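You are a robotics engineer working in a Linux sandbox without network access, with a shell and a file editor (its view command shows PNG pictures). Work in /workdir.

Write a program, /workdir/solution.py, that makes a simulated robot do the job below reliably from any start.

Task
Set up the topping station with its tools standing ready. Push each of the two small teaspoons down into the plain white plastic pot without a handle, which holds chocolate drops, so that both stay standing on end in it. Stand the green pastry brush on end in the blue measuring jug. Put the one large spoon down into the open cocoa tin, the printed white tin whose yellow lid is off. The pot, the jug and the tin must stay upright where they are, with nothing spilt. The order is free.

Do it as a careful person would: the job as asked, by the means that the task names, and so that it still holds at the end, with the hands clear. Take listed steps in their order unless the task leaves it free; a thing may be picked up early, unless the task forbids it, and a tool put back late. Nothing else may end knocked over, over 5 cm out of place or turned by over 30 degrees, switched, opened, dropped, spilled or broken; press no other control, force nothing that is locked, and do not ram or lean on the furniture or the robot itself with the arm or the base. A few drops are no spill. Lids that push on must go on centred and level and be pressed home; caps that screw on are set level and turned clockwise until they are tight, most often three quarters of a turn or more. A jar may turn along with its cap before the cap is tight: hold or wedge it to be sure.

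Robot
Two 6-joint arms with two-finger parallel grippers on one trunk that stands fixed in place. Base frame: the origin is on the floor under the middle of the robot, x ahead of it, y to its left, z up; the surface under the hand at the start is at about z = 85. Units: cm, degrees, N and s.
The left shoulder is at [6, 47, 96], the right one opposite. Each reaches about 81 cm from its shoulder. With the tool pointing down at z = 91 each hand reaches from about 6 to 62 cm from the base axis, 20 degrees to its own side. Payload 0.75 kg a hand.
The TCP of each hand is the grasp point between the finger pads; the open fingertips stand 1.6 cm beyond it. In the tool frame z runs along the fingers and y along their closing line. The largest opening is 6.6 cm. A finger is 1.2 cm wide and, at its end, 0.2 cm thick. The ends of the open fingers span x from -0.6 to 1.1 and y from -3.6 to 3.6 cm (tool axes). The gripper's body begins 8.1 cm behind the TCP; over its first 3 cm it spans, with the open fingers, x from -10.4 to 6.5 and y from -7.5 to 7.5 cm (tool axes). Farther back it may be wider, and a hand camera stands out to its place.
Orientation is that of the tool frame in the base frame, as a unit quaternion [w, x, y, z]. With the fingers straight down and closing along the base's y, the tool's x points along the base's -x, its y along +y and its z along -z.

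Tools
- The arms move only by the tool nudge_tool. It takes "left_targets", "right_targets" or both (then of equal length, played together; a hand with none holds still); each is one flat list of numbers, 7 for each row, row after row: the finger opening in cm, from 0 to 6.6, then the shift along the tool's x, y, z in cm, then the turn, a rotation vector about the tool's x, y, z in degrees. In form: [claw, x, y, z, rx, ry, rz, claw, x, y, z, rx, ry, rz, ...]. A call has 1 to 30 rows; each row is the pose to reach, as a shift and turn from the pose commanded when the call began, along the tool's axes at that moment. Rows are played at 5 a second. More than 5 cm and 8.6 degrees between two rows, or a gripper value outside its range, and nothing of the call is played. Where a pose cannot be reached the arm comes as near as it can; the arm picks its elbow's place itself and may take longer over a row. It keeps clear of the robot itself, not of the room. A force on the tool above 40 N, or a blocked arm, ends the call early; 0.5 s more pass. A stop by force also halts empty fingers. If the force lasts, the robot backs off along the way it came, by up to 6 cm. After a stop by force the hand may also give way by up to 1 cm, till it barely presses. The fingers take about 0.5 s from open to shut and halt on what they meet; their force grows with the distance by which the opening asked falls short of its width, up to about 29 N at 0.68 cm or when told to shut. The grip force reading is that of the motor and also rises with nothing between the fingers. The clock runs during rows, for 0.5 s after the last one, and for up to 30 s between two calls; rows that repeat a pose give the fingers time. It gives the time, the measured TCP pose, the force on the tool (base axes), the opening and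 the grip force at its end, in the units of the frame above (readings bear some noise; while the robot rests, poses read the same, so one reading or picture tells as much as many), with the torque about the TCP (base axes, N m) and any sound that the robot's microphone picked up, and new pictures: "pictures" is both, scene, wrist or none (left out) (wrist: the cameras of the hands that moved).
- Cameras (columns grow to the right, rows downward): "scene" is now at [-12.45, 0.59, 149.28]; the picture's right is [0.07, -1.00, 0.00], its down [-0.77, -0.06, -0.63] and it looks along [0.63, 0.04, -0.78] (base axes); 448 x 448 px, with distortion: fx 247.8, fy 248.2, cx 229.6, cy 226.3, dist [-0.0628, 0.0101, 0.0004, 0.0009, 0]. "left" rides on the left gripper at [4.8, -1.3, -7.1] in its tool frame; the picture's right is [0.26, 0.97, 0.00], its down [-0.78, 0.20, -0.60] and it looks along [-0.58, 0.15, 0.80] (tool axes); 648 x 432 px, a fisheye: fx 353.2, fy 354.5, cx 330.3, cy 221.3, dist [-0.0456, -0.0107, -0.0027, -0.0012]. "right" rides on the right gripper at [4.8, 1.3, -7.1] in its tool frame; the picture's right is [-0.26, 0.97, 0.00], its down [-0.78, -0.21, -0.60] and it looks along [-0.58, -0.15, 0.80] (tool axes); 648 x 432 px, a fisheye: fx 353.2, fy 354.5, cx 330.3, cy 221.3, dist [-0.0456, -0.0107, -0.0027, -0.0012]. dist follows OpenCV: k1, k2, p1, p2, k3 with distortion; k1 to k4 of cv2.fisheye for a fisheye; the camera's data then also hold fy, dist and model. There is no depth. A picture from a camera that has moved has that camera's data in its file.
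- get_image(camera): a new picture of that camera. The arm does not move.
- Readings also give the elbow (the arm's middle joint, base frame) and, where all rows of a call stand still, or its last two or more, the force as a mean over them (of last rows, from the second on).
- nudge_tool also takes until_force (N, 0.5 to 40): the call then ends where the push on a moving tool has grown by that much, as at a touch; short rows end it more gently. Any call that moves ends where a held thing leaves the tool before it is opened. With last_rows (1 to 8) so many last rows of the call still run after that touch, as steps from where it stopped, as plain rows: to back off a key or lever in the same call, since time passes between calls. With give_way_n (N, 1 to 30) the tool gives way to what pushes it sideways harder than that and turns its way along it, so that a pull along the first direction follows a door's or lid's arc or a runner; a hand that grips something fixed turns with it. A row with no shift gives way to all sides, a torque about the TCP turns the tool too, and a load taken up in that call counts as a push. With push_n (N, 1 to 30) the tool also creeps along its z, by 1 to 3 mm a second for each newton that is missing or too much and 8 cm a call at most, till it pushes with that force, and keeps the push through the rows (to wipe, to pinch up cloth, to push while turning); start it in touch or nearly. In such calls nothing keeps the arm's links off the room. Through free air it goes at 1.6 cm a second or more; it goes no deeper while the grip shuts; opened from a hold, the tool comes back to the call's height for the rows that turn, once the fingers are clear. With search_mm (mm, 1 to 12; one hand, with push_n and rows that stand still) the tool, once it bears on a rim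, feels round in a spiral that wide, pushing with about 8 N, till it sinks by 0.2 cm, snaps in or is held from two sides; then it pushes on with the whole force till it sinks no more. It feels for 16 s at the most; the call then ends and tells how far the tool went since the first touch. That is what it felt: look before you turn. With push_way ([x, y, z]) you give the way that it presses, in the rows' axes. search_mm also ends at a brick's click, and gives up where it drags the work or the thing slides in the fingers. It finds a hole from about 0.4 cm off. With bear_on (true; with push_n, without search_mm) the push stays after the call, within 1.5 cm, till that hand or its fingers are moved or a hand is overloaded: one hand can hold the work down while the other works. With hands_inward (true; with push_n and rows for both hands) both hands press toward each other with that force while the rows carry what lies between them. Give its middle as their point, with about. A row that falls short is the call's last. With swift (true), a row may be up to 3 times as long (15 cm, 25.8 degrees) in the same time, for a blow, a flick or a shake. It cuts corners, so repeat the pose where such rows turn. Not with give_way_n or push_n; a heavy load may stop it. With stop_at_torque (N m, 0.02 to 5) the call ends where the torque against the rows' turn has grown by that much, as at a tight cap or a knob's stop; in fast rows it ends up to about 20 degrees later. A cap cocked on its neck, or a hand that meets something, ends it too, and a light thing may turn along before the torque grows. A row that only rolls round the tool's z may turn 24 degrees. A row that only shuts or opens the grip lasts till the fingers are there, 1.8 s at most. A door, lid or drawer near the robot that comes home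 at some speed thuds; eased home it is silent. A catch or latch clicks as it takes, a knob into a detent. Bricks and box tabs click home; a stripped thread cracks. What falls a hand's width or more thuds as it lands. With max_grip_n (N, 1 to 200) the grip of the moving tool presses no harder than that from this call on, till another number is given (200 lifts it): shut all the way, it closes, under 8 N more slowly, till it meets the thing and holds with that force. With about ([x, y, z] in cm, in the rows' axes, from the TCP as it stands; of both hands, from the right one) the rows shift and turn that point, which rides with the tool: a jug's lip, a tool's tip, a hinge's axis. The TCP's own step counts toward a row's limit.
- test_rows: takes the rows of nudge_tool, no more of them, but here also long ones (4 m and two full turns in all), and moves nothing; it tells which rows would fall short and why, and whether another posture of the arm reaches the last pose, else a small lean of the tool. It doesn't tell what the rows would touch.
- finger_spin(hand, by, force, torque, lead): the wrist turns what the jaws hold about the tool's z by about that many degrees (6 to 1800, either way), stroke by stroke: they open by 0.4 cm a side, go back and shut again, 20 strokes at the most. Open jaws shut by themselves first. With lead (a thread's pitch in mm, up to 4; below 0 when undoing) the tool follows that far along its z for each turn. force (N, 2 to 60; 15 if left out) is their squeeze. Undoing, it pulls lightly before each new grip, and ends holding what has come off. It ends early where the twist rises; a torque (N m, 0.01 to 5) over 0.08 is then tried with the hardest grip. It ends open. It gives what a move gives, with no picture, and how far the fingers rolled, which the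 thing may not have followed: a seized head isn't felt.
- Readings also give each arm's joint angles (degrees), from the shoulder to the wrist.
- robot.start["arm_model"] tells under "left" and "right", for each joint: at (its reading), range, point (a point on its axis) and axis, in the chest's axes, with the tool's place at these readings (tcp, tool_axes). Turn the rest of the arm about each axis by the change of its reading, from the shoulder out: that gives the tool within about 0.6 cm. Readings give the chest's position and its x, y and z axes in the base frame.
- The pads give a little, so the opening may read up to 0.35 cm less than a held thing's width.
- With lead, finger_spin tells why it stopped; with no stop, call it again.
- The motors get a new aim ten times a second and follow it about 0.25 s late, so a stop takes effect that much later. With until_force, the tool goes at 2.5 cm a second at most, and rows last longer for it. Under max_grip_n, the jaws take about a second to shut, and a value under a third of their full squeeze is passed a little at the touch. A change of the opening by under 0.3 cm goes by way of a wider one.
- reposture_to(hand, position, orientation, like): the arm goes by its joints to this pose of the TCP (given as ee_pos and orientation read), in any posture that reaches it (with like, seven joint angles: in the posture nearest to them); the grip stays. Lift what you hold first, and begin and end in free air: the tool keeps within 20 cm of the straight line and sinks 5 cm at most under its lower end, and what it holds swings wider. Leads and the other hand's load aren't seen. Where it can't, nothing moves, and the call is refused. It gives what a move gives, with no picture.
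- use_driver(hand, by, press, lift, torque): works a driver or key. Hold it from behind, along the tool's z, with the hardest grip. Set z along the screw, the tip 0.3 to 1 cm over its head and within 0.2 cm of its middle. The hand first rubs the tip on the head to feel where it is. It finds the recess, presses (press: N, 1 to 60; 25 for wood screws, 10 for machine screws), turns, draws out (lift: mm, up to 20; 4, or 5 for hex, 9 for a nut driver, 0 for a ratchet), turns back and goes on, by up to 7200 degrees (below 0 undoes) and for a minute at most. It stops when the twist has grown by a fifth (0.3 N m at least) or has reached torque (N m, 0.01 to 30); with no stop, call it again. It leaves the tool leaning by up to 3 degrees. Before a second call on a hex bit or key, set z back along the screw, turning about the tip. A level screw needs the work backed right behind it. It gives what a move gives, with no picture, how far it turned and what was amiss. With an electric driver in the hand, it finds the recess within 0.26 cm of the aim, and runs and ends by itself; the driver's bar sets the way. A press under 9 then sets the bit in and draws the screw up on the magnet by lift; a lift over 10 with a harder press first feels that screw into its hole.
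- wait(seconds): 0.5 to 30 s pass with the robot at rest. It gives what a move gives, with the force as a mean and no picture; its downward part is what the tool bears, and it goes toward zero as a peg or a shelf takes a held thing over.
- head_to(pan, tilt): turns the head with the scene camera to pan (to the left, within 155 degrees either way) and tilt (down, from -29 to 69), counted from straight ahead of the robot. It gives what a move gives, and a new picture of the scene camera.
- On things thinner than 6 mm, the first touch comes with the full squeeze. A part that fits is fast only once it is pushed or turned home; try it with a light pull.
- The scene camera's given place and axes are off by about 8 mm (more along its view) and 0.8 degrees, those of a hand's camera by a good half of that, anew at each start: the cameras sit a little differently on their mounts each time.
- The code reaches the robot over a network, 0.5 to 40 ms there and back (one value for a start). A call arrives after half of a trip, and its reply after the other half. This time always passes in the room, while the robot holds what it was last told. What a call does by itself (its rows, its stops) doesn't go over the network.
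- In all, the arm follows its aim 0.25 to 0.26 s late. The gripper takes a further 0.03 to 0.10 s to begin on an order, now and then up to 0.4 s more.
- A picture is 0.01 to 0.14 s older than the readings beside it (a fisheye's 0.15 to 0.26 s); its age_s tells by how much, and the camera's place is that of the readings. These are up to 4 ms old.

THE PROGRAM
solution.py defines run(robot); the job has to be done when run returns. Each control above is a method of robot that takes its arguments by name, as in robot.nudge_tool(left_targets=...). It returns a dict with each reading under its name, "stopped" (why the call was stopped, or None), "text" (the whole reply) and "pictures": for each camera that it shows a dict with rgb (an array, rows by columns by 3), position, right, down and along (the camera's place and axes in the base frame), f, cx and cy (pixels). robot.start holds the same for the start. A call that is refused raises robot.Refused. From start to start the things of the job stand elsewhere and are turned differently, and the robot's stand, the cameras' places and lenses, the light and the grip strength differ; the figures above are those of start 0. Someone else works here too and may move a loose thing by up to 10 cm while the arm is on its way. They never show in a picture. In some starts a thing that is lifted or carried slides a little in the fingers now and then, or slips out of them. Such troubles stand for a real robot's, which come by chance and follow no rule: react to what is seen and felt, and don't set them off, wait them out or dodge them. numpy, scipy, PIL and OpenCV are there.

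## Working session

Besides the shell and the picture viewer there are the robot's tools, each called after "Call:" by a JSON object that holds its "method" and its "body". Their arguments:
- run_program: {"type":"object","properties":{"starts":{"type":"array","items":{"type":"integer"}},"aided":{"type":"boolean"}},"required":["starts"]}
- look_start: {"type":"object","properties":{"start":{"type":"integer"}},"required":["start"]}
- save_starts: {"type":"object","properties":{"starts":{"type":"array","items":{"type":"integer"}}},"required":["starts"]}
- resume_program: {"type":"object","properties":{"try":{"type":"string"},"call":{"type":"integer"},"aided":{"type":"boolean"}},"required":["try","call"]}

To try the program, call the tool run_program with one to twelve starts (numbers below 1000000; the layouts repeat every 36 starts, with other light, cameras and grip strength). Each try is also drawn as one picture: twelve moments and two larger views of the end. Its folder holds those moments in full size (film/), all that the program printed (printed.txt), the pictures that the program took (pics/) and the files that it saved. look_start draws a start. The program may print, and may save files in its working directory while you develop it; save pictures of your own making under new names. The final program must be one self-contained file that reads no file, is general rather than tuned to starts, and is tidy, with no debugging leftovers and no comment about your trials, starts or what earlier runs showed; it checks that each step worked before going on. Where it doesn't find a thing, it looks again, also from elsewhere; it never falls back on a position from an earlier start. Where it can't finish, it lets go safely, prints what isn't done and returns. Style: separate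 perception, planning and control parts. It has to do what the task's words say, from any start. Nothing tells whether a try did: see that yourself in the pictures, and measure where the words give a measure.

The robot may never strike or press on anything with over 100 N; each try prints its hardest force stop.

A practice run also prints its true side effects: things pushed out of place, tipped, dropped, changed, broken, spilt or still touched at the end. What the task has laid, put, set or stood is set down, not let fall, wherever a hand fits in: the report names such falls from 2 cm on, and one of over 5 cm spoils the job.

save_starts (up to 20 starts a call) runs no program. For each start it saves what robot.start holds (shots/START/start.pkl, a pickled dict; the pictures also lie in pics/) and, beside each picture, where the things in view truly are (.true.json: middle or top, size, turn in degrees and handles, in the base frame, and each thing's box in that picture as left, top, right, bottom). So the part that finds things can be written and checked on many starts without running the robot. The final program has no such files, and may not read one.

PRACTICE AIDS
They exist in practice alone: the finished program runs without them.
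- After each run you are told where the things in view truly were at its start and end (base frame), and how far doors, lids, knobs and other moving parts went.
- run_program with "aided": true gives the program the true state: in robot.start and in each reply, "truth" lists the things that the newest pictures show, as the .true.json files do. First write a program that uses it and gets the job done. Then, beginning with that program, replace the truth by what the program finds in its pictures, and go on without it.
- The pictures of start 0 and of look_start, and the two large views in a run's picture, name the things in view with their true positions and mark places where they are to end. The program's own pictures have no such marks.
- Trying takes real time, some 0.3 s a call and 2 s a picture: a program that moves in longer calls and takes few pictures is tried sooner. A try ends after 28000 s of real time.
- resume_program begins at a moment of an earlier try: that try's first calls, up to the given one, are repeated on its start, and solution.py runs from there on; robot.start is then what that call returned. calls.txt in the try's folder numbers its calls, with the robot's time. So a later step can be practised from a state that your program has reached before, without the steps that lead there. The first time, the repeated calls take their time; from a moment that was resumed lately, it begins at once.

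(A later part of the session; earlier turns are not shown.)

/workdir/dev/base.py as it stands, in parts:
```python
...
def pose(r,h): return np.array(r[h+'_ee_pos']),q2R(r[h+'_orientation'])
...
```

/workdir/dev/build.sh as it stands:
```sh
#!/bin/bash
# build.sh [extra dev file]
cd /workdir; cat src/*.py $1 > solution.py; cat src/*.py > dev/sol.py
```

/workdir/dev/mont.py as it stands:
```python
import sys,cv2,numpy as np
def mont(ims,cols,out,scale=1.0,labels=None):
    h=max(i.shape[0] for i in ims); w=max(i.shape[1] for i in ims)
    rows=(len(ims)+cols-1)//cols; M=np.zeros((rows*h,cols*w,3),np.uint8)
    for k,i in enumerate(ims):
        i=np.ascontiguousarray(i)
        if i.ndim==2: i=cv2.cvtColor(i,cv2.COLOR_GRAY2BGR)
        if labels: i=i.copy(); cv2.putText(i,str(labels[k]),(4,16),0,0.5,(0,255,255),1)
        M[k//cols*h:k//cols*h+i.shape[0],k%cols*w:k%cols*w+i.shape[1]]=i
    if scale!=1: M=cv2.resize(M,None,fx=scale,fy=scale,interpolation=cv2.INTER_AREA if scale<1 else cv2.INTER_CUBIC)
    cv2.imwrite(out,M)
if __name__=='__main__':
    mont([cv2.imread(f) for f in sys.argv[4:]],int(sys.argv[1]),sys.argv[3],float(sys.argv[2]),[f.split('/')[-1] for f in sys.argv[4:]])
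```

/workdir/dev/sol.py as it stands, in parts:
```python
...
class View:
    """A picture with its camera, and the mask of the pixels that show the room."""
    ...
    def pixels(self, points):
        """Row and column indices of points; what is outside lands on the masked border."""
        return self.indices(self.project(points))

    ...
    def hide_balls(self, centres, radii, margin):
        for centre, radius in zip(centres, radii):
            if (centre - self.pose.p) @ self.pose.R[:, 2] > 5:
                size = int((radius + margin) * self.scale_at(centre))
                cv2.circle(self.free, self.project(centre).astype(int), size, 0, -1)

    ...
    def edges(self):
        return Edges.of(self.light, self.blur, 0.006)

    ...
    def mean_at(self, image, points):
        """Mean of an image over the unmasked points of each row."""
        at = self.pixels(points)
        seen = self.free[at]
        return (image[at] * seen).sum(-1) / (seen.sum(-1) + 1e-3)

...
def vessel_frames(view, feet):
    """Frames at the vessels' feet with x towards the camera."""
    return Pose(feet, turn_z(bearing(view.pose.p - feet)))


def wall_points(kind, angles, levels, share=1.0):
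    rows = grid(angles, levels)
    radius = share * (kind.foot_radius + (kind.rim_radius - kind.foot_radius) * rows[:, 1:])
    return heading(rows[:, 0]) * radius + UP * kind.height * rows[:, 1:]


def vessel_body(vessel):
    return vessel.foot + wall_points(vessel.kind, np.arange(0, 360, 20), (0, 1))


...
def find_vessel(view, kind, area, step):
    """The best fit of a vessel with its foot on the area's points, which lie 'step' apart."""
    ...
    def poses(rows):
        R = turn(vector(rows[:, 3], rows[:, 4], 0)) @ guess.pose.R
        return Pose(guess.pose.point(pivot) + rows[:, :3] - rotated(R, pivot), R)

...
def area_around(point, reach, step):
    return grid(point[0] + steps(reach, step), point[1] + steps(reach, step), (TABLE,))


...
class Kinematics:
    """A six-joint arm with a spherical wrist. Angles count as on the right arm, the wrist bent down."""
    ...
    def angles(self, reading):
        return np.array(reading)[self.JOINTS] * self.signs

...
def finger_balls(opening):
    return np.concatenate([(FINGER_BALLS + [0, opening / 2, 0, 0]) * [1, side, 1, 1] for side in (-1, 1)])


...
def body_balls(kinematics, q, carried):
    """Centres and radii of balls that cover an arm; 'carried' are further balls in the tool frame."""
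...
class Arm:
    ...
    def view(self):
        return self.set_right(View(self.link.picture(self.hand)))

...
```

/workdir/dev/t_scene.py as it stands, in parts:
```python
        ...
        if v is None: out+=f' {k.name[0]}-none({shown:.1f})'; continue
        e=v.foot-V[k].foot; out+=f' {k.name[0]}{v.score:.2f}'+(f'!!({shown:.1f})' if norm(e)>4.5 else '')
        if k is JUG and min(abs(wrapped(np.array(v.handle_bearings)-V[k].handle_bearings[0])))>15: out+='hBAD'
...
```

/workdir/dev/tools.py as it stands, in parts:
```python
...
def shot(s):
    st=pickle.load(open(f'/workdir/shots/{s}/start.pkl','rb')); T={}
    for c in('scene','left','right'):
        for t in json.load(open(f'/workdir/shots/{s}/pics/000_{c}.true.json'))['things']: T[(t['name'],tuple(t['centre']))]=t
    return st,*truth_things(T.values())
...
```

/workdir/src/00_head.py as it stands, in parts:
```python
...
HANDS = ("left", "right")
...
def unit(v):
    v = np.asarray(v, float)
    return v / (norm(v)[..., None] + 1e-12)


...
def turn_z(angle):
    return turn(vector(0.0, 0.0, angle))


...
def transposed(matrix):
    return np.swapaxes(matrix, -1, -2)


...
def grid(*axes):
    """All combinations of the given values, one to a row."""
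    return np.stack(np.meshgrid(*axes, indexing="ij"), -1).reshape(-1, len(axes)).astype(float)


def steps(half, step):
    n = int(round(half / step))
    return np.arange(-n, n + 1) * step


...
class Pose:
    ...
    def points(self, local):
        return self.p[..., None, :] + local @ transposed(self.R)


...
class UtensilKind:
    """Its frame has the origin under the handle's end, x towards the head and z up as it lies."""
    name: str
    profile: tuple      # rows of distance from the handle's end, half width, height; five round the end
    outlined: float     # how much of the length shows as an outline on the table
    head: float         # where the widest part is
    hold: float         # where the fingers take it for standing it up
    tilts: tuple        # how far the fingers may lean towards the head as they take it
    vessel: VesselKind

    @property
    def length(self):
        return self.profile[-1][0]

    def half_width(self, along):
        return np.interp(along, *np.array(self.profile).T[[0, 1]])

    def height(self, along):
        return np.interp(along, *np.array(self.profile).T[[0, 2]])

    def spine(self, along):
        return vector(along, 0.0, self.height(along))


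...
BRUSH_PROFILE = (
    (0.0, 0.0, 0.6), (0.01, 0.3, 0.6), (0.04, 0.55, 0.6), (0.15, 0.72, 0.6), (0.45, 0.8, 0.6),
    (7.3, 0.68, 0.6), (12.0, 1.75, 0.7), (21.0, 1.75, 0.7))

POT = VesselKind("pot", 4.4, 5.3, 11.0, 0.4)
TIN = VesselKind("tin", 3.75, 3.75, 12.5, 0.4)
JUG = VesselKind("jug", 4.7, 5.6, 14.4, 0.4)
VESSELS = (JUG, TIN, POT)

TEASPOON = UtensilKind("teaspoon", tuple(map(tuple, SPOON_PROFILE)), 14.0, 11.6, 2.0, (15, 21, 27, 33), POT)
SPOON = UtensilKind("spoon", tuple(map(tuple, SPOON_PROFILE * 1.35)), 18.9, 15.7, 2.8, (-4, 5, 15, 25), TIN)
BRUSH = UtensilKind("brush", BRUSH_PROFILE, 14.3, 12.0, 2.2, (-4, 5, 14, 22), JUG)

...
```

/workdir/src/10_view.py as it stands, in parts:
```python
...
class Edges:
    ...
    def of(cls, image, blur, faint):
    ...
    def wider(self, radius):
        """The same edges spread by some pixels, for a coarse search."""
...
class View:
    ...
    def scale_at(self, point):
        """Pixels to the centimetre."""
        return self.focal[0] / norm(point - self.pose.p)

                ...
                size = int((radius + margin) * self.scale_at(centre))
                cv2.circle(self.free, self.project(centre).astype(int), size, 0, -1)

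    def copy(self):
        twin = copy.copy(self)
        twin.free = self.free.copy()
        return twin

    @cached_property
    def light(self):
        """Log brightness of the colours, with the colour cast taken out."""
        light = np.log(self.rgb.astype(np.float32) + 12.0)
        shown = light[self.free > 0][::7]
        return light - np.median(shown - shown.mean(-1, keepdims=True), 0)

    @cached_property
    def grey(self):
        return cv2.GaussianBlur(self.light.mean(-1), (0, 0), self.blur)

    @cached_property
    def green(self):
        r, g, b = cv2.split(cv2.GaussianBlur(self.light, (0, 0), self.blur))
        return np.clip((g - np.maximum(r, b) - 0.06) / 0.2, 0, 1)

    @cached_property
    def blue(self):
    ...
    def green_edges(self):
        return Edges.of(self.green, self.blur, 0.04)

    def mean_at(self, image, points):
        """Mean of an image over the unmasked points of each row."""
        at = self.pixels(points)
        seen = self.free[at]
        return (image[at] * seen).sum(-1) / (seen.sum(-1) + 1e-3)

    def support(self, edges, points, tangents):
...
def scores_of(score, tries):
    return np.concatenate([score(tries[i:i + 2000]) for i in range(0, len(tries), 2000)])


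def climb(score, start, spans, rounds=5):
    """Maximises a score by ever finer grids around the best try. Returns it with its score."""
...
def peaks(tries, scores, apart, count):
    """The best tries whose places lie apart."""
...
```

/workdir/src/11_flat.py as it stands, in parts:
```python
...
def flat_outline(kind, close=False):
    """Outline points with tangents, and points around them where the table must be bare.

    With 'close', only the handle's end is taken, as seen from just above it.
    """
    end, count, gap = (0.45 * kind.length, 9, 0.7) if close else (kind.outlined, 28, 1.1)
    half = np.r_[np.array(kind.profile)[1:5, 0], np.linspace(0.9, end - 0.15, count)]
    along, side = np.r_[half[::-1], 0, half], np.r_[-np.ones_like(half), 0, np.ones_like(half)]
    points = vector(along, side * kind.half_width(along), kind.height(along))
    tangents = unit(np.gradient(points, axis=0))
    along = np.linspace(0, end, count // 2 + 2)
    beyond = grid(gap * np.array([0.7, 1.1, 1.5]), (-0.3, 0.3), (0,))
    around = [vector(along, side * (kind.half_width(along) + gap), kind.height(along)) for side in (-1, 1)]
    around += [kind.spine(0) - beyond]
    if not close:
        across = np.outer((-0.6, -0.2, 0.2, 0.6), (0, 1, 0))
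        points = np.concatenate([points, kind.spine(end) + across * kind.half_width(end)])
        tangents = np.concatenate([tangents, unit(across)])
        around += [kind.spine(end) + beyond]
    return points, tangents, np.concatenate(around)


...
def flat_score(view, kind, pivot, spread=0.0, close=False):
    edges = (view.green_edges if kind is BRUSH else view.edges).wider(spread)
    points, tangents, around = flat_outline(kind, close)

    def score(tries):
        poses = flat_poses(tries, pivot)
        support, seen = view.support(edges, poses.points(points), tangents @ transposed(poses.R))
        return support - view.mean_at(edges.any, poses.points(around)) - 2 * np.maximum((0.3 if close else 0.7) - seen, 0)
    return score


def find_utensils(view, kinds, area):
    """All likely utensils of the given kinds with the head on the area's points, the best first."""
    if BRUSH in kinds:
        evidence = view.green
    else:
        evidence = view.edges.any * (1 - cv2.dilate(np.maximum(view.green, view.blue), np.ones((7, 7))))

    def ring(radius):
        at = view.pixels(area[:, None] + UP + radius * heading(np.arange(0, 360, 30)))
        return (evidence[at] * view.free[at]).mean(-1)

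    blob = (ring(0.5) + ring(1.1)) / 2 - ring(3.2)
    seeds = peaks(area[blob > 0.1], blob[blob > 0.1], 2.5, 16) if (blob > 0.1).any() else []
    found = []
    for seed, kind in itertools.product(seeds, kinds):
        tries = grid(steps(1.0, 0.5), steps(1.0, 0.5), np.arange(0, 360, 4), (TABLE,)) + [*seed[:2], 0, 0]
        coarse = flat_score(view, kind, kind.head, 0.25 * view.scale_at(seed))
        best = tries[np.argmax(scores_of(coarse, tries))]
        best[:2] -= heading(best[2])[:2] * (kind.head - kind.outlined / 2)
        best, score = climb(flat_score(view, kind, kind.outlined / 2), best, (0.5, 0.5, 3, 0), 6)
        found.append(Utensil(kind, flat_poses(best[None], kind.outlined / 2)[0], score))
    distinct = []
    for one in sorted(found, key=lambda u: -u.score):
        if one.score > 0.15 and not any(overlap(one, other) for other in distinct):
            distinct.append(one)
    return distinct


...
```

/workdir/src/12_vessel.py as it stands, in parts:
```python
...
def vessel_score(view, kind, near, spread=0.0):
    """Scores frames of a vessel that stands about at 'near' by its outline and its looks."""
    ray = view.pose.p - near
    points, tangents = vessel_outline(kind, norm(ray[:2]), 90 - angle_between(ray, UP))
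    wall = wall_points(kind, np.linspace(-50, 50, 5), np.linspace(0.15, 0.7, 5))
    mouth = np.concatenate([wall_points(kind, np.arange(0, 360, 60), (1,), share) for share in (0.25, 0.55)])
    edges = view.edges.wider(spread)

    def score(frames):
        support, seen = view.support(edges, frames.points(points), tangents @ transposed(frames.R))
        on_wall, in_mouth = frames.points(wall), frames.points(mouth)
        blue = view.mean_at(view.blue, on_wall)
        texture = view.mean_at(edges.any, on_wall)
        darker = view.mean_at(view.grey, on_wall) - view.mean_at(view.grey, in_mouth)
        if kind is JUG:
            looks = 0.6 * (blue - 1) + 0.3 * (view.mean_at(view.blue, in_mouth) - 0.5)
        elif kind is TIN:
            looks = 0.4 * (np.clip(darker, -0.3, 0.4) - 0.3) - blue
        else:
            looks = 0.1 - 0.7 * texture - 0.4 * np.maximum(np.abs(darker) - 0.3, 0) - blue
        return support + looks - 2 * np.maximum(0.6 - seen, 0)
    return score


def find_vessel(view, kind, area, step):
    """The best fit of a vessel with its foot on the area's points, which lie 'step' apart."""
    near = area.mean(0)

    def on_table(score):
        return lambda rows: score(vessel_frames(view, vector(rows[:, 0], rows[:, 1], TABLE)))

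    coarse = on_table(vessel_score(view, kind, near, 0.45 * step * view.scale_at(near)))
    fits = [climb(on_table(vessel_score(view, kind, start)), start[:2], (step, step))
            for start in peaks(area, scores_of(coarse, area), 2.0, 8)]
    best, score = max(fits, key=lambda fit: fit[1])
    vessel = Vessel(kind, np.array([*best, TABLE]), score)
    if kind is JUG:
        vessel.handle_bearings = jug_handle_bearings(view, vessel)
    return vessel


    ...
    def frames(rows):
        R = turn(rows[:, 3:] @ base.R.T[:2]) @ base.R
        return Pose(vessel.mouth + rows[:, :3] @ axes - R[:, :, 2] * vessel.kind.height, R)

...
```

View /workdir/dev/m.png

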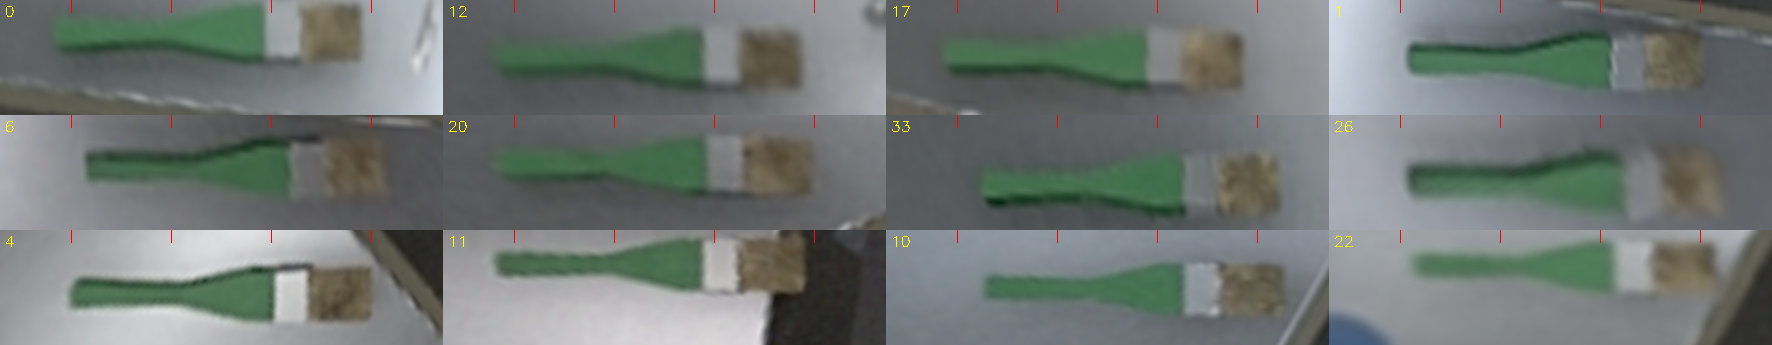

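```bash
cd /workdir; python - <<'EOF'
p='/workdir/src/00_head.py'; s=open(p).read()
s=s.replace("""    outlined: float     #""","""    thickness: float
    outlined: float     #""")
s=s.replace("SPOON_PROFILE)), 14.0,","SPOON_PROFILE)), 0.16, 14.0,").replace("1.35)), 18.9,","1.35)), 0.22, 18.9,").replace("BRUSH_PROFILE, 14.3,","BRUSH_PROFILE, 1.1, 14.2,")
s=s.replace("""    (0.0, 0.0, 0.6), (0.01, 0.3, 0.6), (0.04, 0.55, 0.6), (0.15, 0.72, 0.6), (0.45, 0.8, 0.6),
    (7.3, 0.68, 0.6), (12.0, 1.75, 0.7), (21.0, 1.75, 0.7))""","""    (0.0, 0.0, 0.55), (0.01, 0.3, 0.55), (0.04, 0.55, 0.55), (0.15, 0.72, 0.55), (0.45, 0.8, 0.55),
    (7.3, 0.68, 0.55), (12.0, 1.75, 0.55), (21.0, 1.75, 0.55))""")
open(p,'w').write(s)
p='/workdir/src/11_flat.py'; s=open(p).read()
s=s.replace("tangents = np.concatenate([tangents, unit(across)])","tangents = np.concatenate([tangents, np.tile((0, -1, 0), (4, 1))])")
s=s.replace("""        support, seen = view.support(edges, poses.points(points), tangents @ transposed(poses.R))
""","""        outline, ways = poses.points(points), tangents @ transposed(poses.R)
        facing = np.sign(np.sum((ways @ turn_z(-90)) * (view.pose.p - outline), -1))
        outline[..., 2] -= 0.45 * kind.thickness * facing
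        support, seen = view.support(edges, outline, ways)
""")
open(p,'w').write(s)
p='/workdir/src/10_view.py'; s=open(p).read()
s=s.replace("np.clip((g - np.maximum(r, b) - 0.06) / 0.2, 0, 1)","np.clip((g - np.maximum(r, b) - 0.06) / 0.36, 0, 1)").replace("Edges.of(self.green, self.blur, 0.04)","Edges.of(self.green, self.blur, 0.025)")
open(p,'w').write(s)
p='/workdir/src/11_flat.py'; s=open(p).read()
s=s.replace("cv2.dilate(np.maximum(view.green, view.blue), np.ones((7, 7))))","cv2.dilate(np.clip(2 * view.green + view.blue, 0, 1), np.ones((7, 7))))")
open(p,'w').write(s)
EOF
dev/build.sh; cd dev; rm -f m.png; (python t_scene.py 0 12 17 1 6 > o1.txt &  python t_scene.py 20 33 26 24 2 > o2.txt; wait; cat o1.txt o2.txt); python mont.py 2 1 m.png /tmp/sc{0,17,24,2}.png
```

```text
 0 e25/-0 j0.55 t0.64 p0.38!!(1.0) | t0.44 t0.41 b0.39 s0.32 s0.23X(68,-12) | 5s
12 e27/0 j-none(0.2) t-none(0.0) p0.54 | t0.44 t0.38 b0.35 s0.27 t0.19X(35,-26) | 4s
17 e23/0 j0.57 t0.57 p0.46!!(1.0) | t0.44 t0.40 b0.40 s0.35 s0.21X(27,-37) | 5s
 1 e23/-0 j0.41 t0.57 p0.53 | t0.43 t0.39 b0.38 s0.38 t0.16X(55,31) | 4s
 6 e23/0 j0.70 t0.58 p0.44 | t0.56 t0.41 s0.35 b0.33 | 5s
20 e23/0 j0.76 t0.62 p0.42 | t0.56 b0.47 t0.43 s0.41 s0.25X(61,27) t0.25X(69,-11) | 5s
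33 e23/0 j-none(0.5) t0.64 p0.46 | t0.65 t0.56 s0.46 b0.38 t0.22X(61,32) | 5s
26 e23/0 j-none(0.1) t0.62 p0.46 | t0.46 b0.37 t0.37 s0.33 s0.18X(60,24) | 5s
24 e22/0 j0.56!!(0.8) t0.44 p0.39 | t0.48 b0.36 s0.36 t0.30 t0.15X(62,33) | 5s
 2 e29/0 j0.69 t0.41!!(0.7) p0.44 | t0.63 b0.48 t0.37 s0.29 t0.22X(43,-23) t0.17X(53,33) t0.15X(63,42) | 5s
```

View /workdir/dev/m.png

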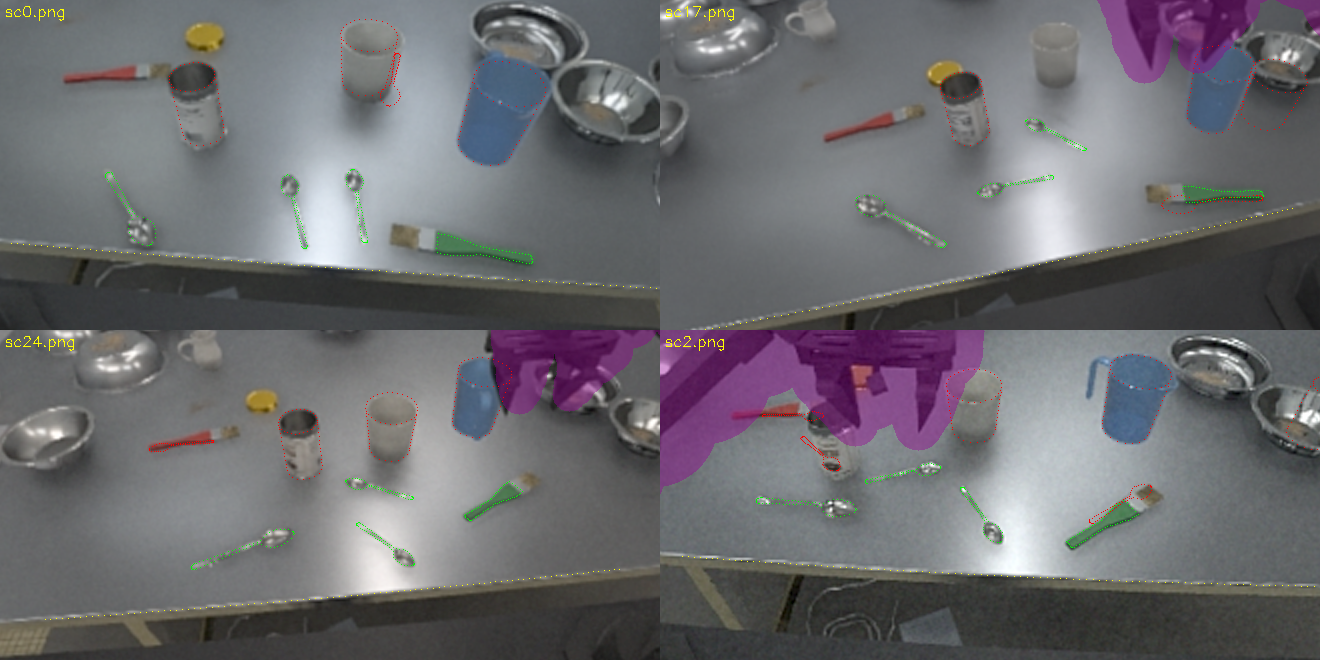

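```bash
cd /workdir/dev; cat > t1.py <<'EOF'
from tools import *
R={k:[] for k in VESSELS}
for s in range(36):
    st,U,V=shot(s); view=View(st['pictures']['scene'],2)
    for h in HANDS:
        K=Kinematics(st['arm_model'][h],np.array(st['chest position'])); view.hide_balls(*body_balls(K,K.angles(st[h+'_joint angles']),finger_balls(6.6)),2.0)
    L=cv2.GaussianBlur(view.light,(0,0),2); warm=L[...,0]-L[...,2]
    for k in (POT,TIN):
        if view.free[view.pixels(vessel_body(V[k]))].mean()<0.95: continue
        v=find_vessel(view,k,area_around(V[k].foot,4,1.),1.0); f=vessel_frames(view,v.foot)
        wall=f.points(wall_points(k,np.linspace(-50,50,5),np.linspace(0.2,0.8,5))); inner=f.points(wall_points(k,np.linspace(130,230,5),(0.72,0.85)))
        out=f.points(wall_points(k,(-100,-80,80,100),(0.2,0.5,0.8),1.45))
        m=lambda im,P: float(np.median(im[view.pixels(P)]))
        R[k].append([s,v.score,m(warm,wall)-m(warm,out),m(warm,inner)-m(warm,out),m(warm,wall),m(view.grey,wall)-m(view.grey,out),m(view.grey,inner)-m(view.grey,wall),view.mean_at(view.edges.any,wall),view.mean_at(view.edges.any,inner)])
for k in (POT,TIN):
    A=np.array(R[k]); print(k.name,len(A),'s score warmWall warmInner warmAbs greyWall inner-wall texWall texInner'); print(np.percentile(A,[0,10,50,90,100],axis=0))
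EOF
python t1.py
```

```text
pot 25 s score warmWall warmInner warmAbs greyWall inner-wall texWall texInner
[[ 0.    0.39  0.09  0.11  0.06 -0.37  0.01  0.02  0.  ]
 [ 3.4   0.4   0.09  0.12  0.06 -0.3   0.06  0.05  0.03]
 [17.    0.44  0.1   0.13  0.08 -0.18  0.12  0.12  0.08]
 [32.6   0.53  0.11  0.14  0.09 -0.1   0.21  0.22  0.19]
 [35.    0.56  0.12  0.15  0.09 -0.06  0.23  0.25  0.25]]
tin 22 s score warmWall warmInner warmAbs greyWall inner-wall texWall texInner
[[ 0.    0.44  0.04  0.08  0.04 -0.15 -0.97  0.32  0.41]
 [ 3.3   0.51  0.05  0.08  0.05 -0.07 -0.93  0.4   0.46]
 [20.5   0.57  0.08  0.1   0.07 -0.02 -0.85  0.48  0.59]
 [30.9   0.65  0.1   0.12  0.09  0.04 -0.78  0.66  0.68]
 [33.    0.68  0.11  0.14  0.1   0.1  -0.71  0.67  0.74]]
```

```bash
cd /workdir; python - <<'EOF'
p='/workdir/src/12_vessel.py'; s=open(p).read()
a=s.index("    wall = wall_points(kind, np.linspace(-50"); b=s.index("def find_vessel")
s=s[:a]+'''    wall = wall_points(kind, np.linspace(-50, 50, 5), (0.2, 0.45, 0.7))
    lining = wall_points(kind, np.linspace(130, 230, 5), (0.76, 0.87))
    beside = wall_points(kind, (-100, -80, 80, 100), (0.2, 0.5, 0.8), 1.45)
    edges = view.edges.wider(spread)

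    def score(frames):
        support, seen = view.support(edges, frames.points(points), tangents @ transposed(frames.R))
        places = [view.pixels(frames.points(part)) for part in (wall, lining, beside)]

        def means(image):
            return np.array([view.mean_over(image, place) for place in places])

        blue = means(view.blue)
        if kind is JUG:
            looks = 0.4 * (blue[0] + blue[1] - 2)
        elif kind is TIN:
            grey = means(view.grey)
            looks = 0.5 * np.clip(grey[0] - grey[1] - 0.5, -1, 0) + 0.4 * np.clip(grey[0] - grey[2] + 0.3, -1, 0) - blue[0]
        else:
            warm, grey = means(view.warm), means(view.grey)
            looks = (0.1 - 0.35 * means(edges.any)[:2].sum(0) + 3 * np.clip(warm[:2].min(0) - warm[2] - 0.07, -0.15, 0)
                     - 0.4 * np.maximum(np.abs(grey[0] - grey[1]) - 0.35, 0) - blue[0])
        return support + looks - 2 * np.maximum(0.6 - seen, 0)
    return score


'''+s[b:]
s=s.replace("""    coarse = on_table(vessel_score(view, kind, near, 0.45 * step * view.scale_at(near)))
    fits = [climb(on_table(vessel_score(view, kind, start)), start[:2], (step, step))
            for start in peaks(area, scores_of(coarse, area), 2.0, 8)]
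""","""    coarse = on_table(vessel_score(view, kind, near, 0.45 * step * view.scale_at(near)))
    fits = []
    for start in peaks(area, scores_of(coarse, area), 3.0, 6):
        fine = on_table(vessel_score(view, kind, start))
        tries = start[:2] + grid(steps(2.1, 0.3), steps(1.2, 0.3)) * step
        fits.append(climb(fine, tries[np.argmax(fine(tries))], (0.25, 0.25), 3))
""")
open(p,'w').write(s)
p='/workdir/src/10_view.py'; s=open(p).read()
s=s.replace('''    @cached_property
    def edges(self):''','''    @cached_property
    def warm(self):
        return np.clip(cv2.GaussianBlur(self.light[..., 0] - self.light[..., 2], (0, 0), 1.5 * self.blur), -0.2, 0.2)

    @cached_property
    def coloured(self):
        return np.clip((np.ptp(cv2.GaussianBlur(self.light, (0, 0), self.blur), axis=-1) - 0.2) / 0.15, 0, 1)

    @cached_property
    def edges(self):''')
s=s.replace('''        at = self.pixels(points)
        seen = self.free[at]
        return (image[at] * seen).sum(-1) / (seen.sum(-1) + 1e-3)
''','''        return self.mean_over(image, self.pixels(points))

    def mean_over(self, image, pixels):
        seen = self.free[pixels]
        return (image[pixels] * seen).sum(-1) / (seen.sum(-1) + 1e-3)
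''')
open(p,'w').write(s)
p='/workdir/src/11_flat.py'; s=open(p).read()
s=s.replace("cv2.dilate(np.clip(2 * view.green + view.blue, 0, 1), np.ones((7, 7))))","cv2.dilate(view.coloured, np.ones((7, 7))))")
s=s.replace("""        return support - view.mean_at(edges.any, poses.points(around)) - 2 * np.maximum((0.3 if close else 0.7) - seen, 0)
""","""        if kind is not BRUSH:
            support -= 0.6 * view.mean_at(view.coloured, poses.points(middle))
        return support - view.mean_at(edges.any, poses.points(around)) - 2 * np.maximum((0.3 if close else 0.7) - seen, 0)
""").replace("""    points, tangents, around = flat_outline(kind, close)
""","""    points, tangents, around = flat_outline(kind, close)
    middle = points[::4] * [1, 0, 1]
""")
open(p,'w').write(s)
EOF
dev/build.sh; cd dev; sed -i 's/norm(e)>4.5/norm(e)>5.5/' t_scene.py; (python t_scene.py $(seq 0 17) > o1.txt &  python t_scene.py $(seq 18 35) > o2.txt; wait; cat o1.txt o2.txt | cut -d' ' -f1,2,4- | sed 's/| [0-9]*s$//')
```

```text
 0 j0.39 t0.61 p0.42 | t0.44 t0.41 b0.39 s0.32 
 1 j0.28 t0.53 p0.53 | t0.43 t0.39 b0.38 s0.38 
 2 j0.55 t0.32 p0.46 | t0.63 b0.48 t0.36 s0.29 t0.19X(39,-23) 
 3 j0.65 t0.56 p0.50 | t0.48 t0.47 b0.39 s0.36 
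 4 j0.48 t0.35!!(0.4) p0.53 | t0.47 b0.46 s0.36 t0.20 s0.19X(32,-5) 
 5 j0.54 t0.29!!(0.2) p0.40 | t0.48 s0.29 b0.28 t0.26 t0.19X(69,27) t0.18X(63,-56) 
 6 j0.57 t0.54 p0.49 | t0.56 t0.41 s0.35 b0.33 
 7 j-none(0.0) t0.65 p0.40 | t0.60 b0.59 t0.47 s0.38 s0.22X(29,-38) 
 8 j0.61 t0.37!!(0.3) p0.40 | b0.39 t0.37 t0.27 s0.24 
 9 j-none(0.0) t0.29 p0.43 | t0.41 s0.38 b0.38 t0.31 
10 e22/-0 t-none(0.4) p0.57 | t0.64 b0.56 t0.45 s0.43 t0.18X(57,11) 
11 e24/0 t0.50 p0.46 | b0.49 t0.42 s0.37 t0.36 
12 e27/0 t-none(0.0) p0.55 | t0.44 t0.38 b0.35 s0.27 
13 e28/2 t0.52 p0.49 | t0.58 t0.41 s0.40 b0.37 
14 e29/0 t0.33!!(0.3) p0.48 | t0.47 s0.42 t0.40 b0.38 t0.21X(63,13) 
15 e29/-1 t-none(0.0) p-none(0.5) | s0.41 t0.36 t0.34 b0.31 t0.17X(66,-2) s0.16X(31,-16) 
16 e23/0 t0.47 p0.41 | t0.51 t0.46 b0.37 s0.32 
17 e23/0 t0.52 p0.44 | t0.44 t0.40 b0.40 s0.35 
18 e23/0 t0.46 p0.57 | t0.48 b0.44 s0.40 t0.36 t0.25X(26,-7) t0.18X(54,-59) 
19 e23/0 t0.60 p0.49 | t0.50 b0.49 s0.49 t0.43 t0.16X(29,-26) 
20 e23/0 t0.58 p0.47 | t0.56 b0.47 t0.43 s0.41 s0.17X(31,-40) 
21 e23/0 t0.50 p0.48 | t0.60 t0.53 s0.38 b0.25 s0.17X(30,1) 
22 e23/0 t0.49 p0.49 | b0.44 t0.37 t0.37 s0.24 
23 e23/-1 t0.56 p-none(0.2) | s0.43 t0.38 t0.33X(64,-11) t0.33 b0.32 
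24 e22/0 t0.40 p0.44 | t0.48 b0.36 s0.36 t0.30 
25 e23/-1 t0.60 p0.46 | t0.45 t0.42 s0.40 b0.28 t0.18X(39,-53) 
26 e23/0 t0.58 p0.50 | t0.46 b0.37 t0.37 s0.33 
27 e25/0 t0.41!!(0.1) p0.50 | s0.47 b0.43 t0.43 t0.37 
28 e24/1 t0.46 p0.48 | t0.61 s0.49 b0.49 t0.45 s0.22X(32,-18) 
29 e29/0 t0.52 p0.34 | t0.64 b0.47 t0.42 s0.30 t0.18X(63,-58) 
30 e24/0 t0.49 p0.33 | t0.36 s0.35 b0.26 t0.24 
31 e24/0 t0.52 p0.51 | t0.61 b0.41 s0.39 t0.33 
32 e24/-1 t0.46 p0.46 | t0.45 t0.43 s0.40 b0.37 t0.17X(31,-37) 
33 e23/0 t0.61 p0.52 | t0.65 t0.56 s0.46 b0.38 
34 e24/0 t0.41!!(0.2) p0.50 | t0.47 s0.40 t0.40 b0.38 s0.17X(57,10) 
35 e22/0 t0.30 p0.42 | b0.48 t0.45 t0.40 s0.31 t0.26X(53,-56) t0.16X(26,-30) 
```

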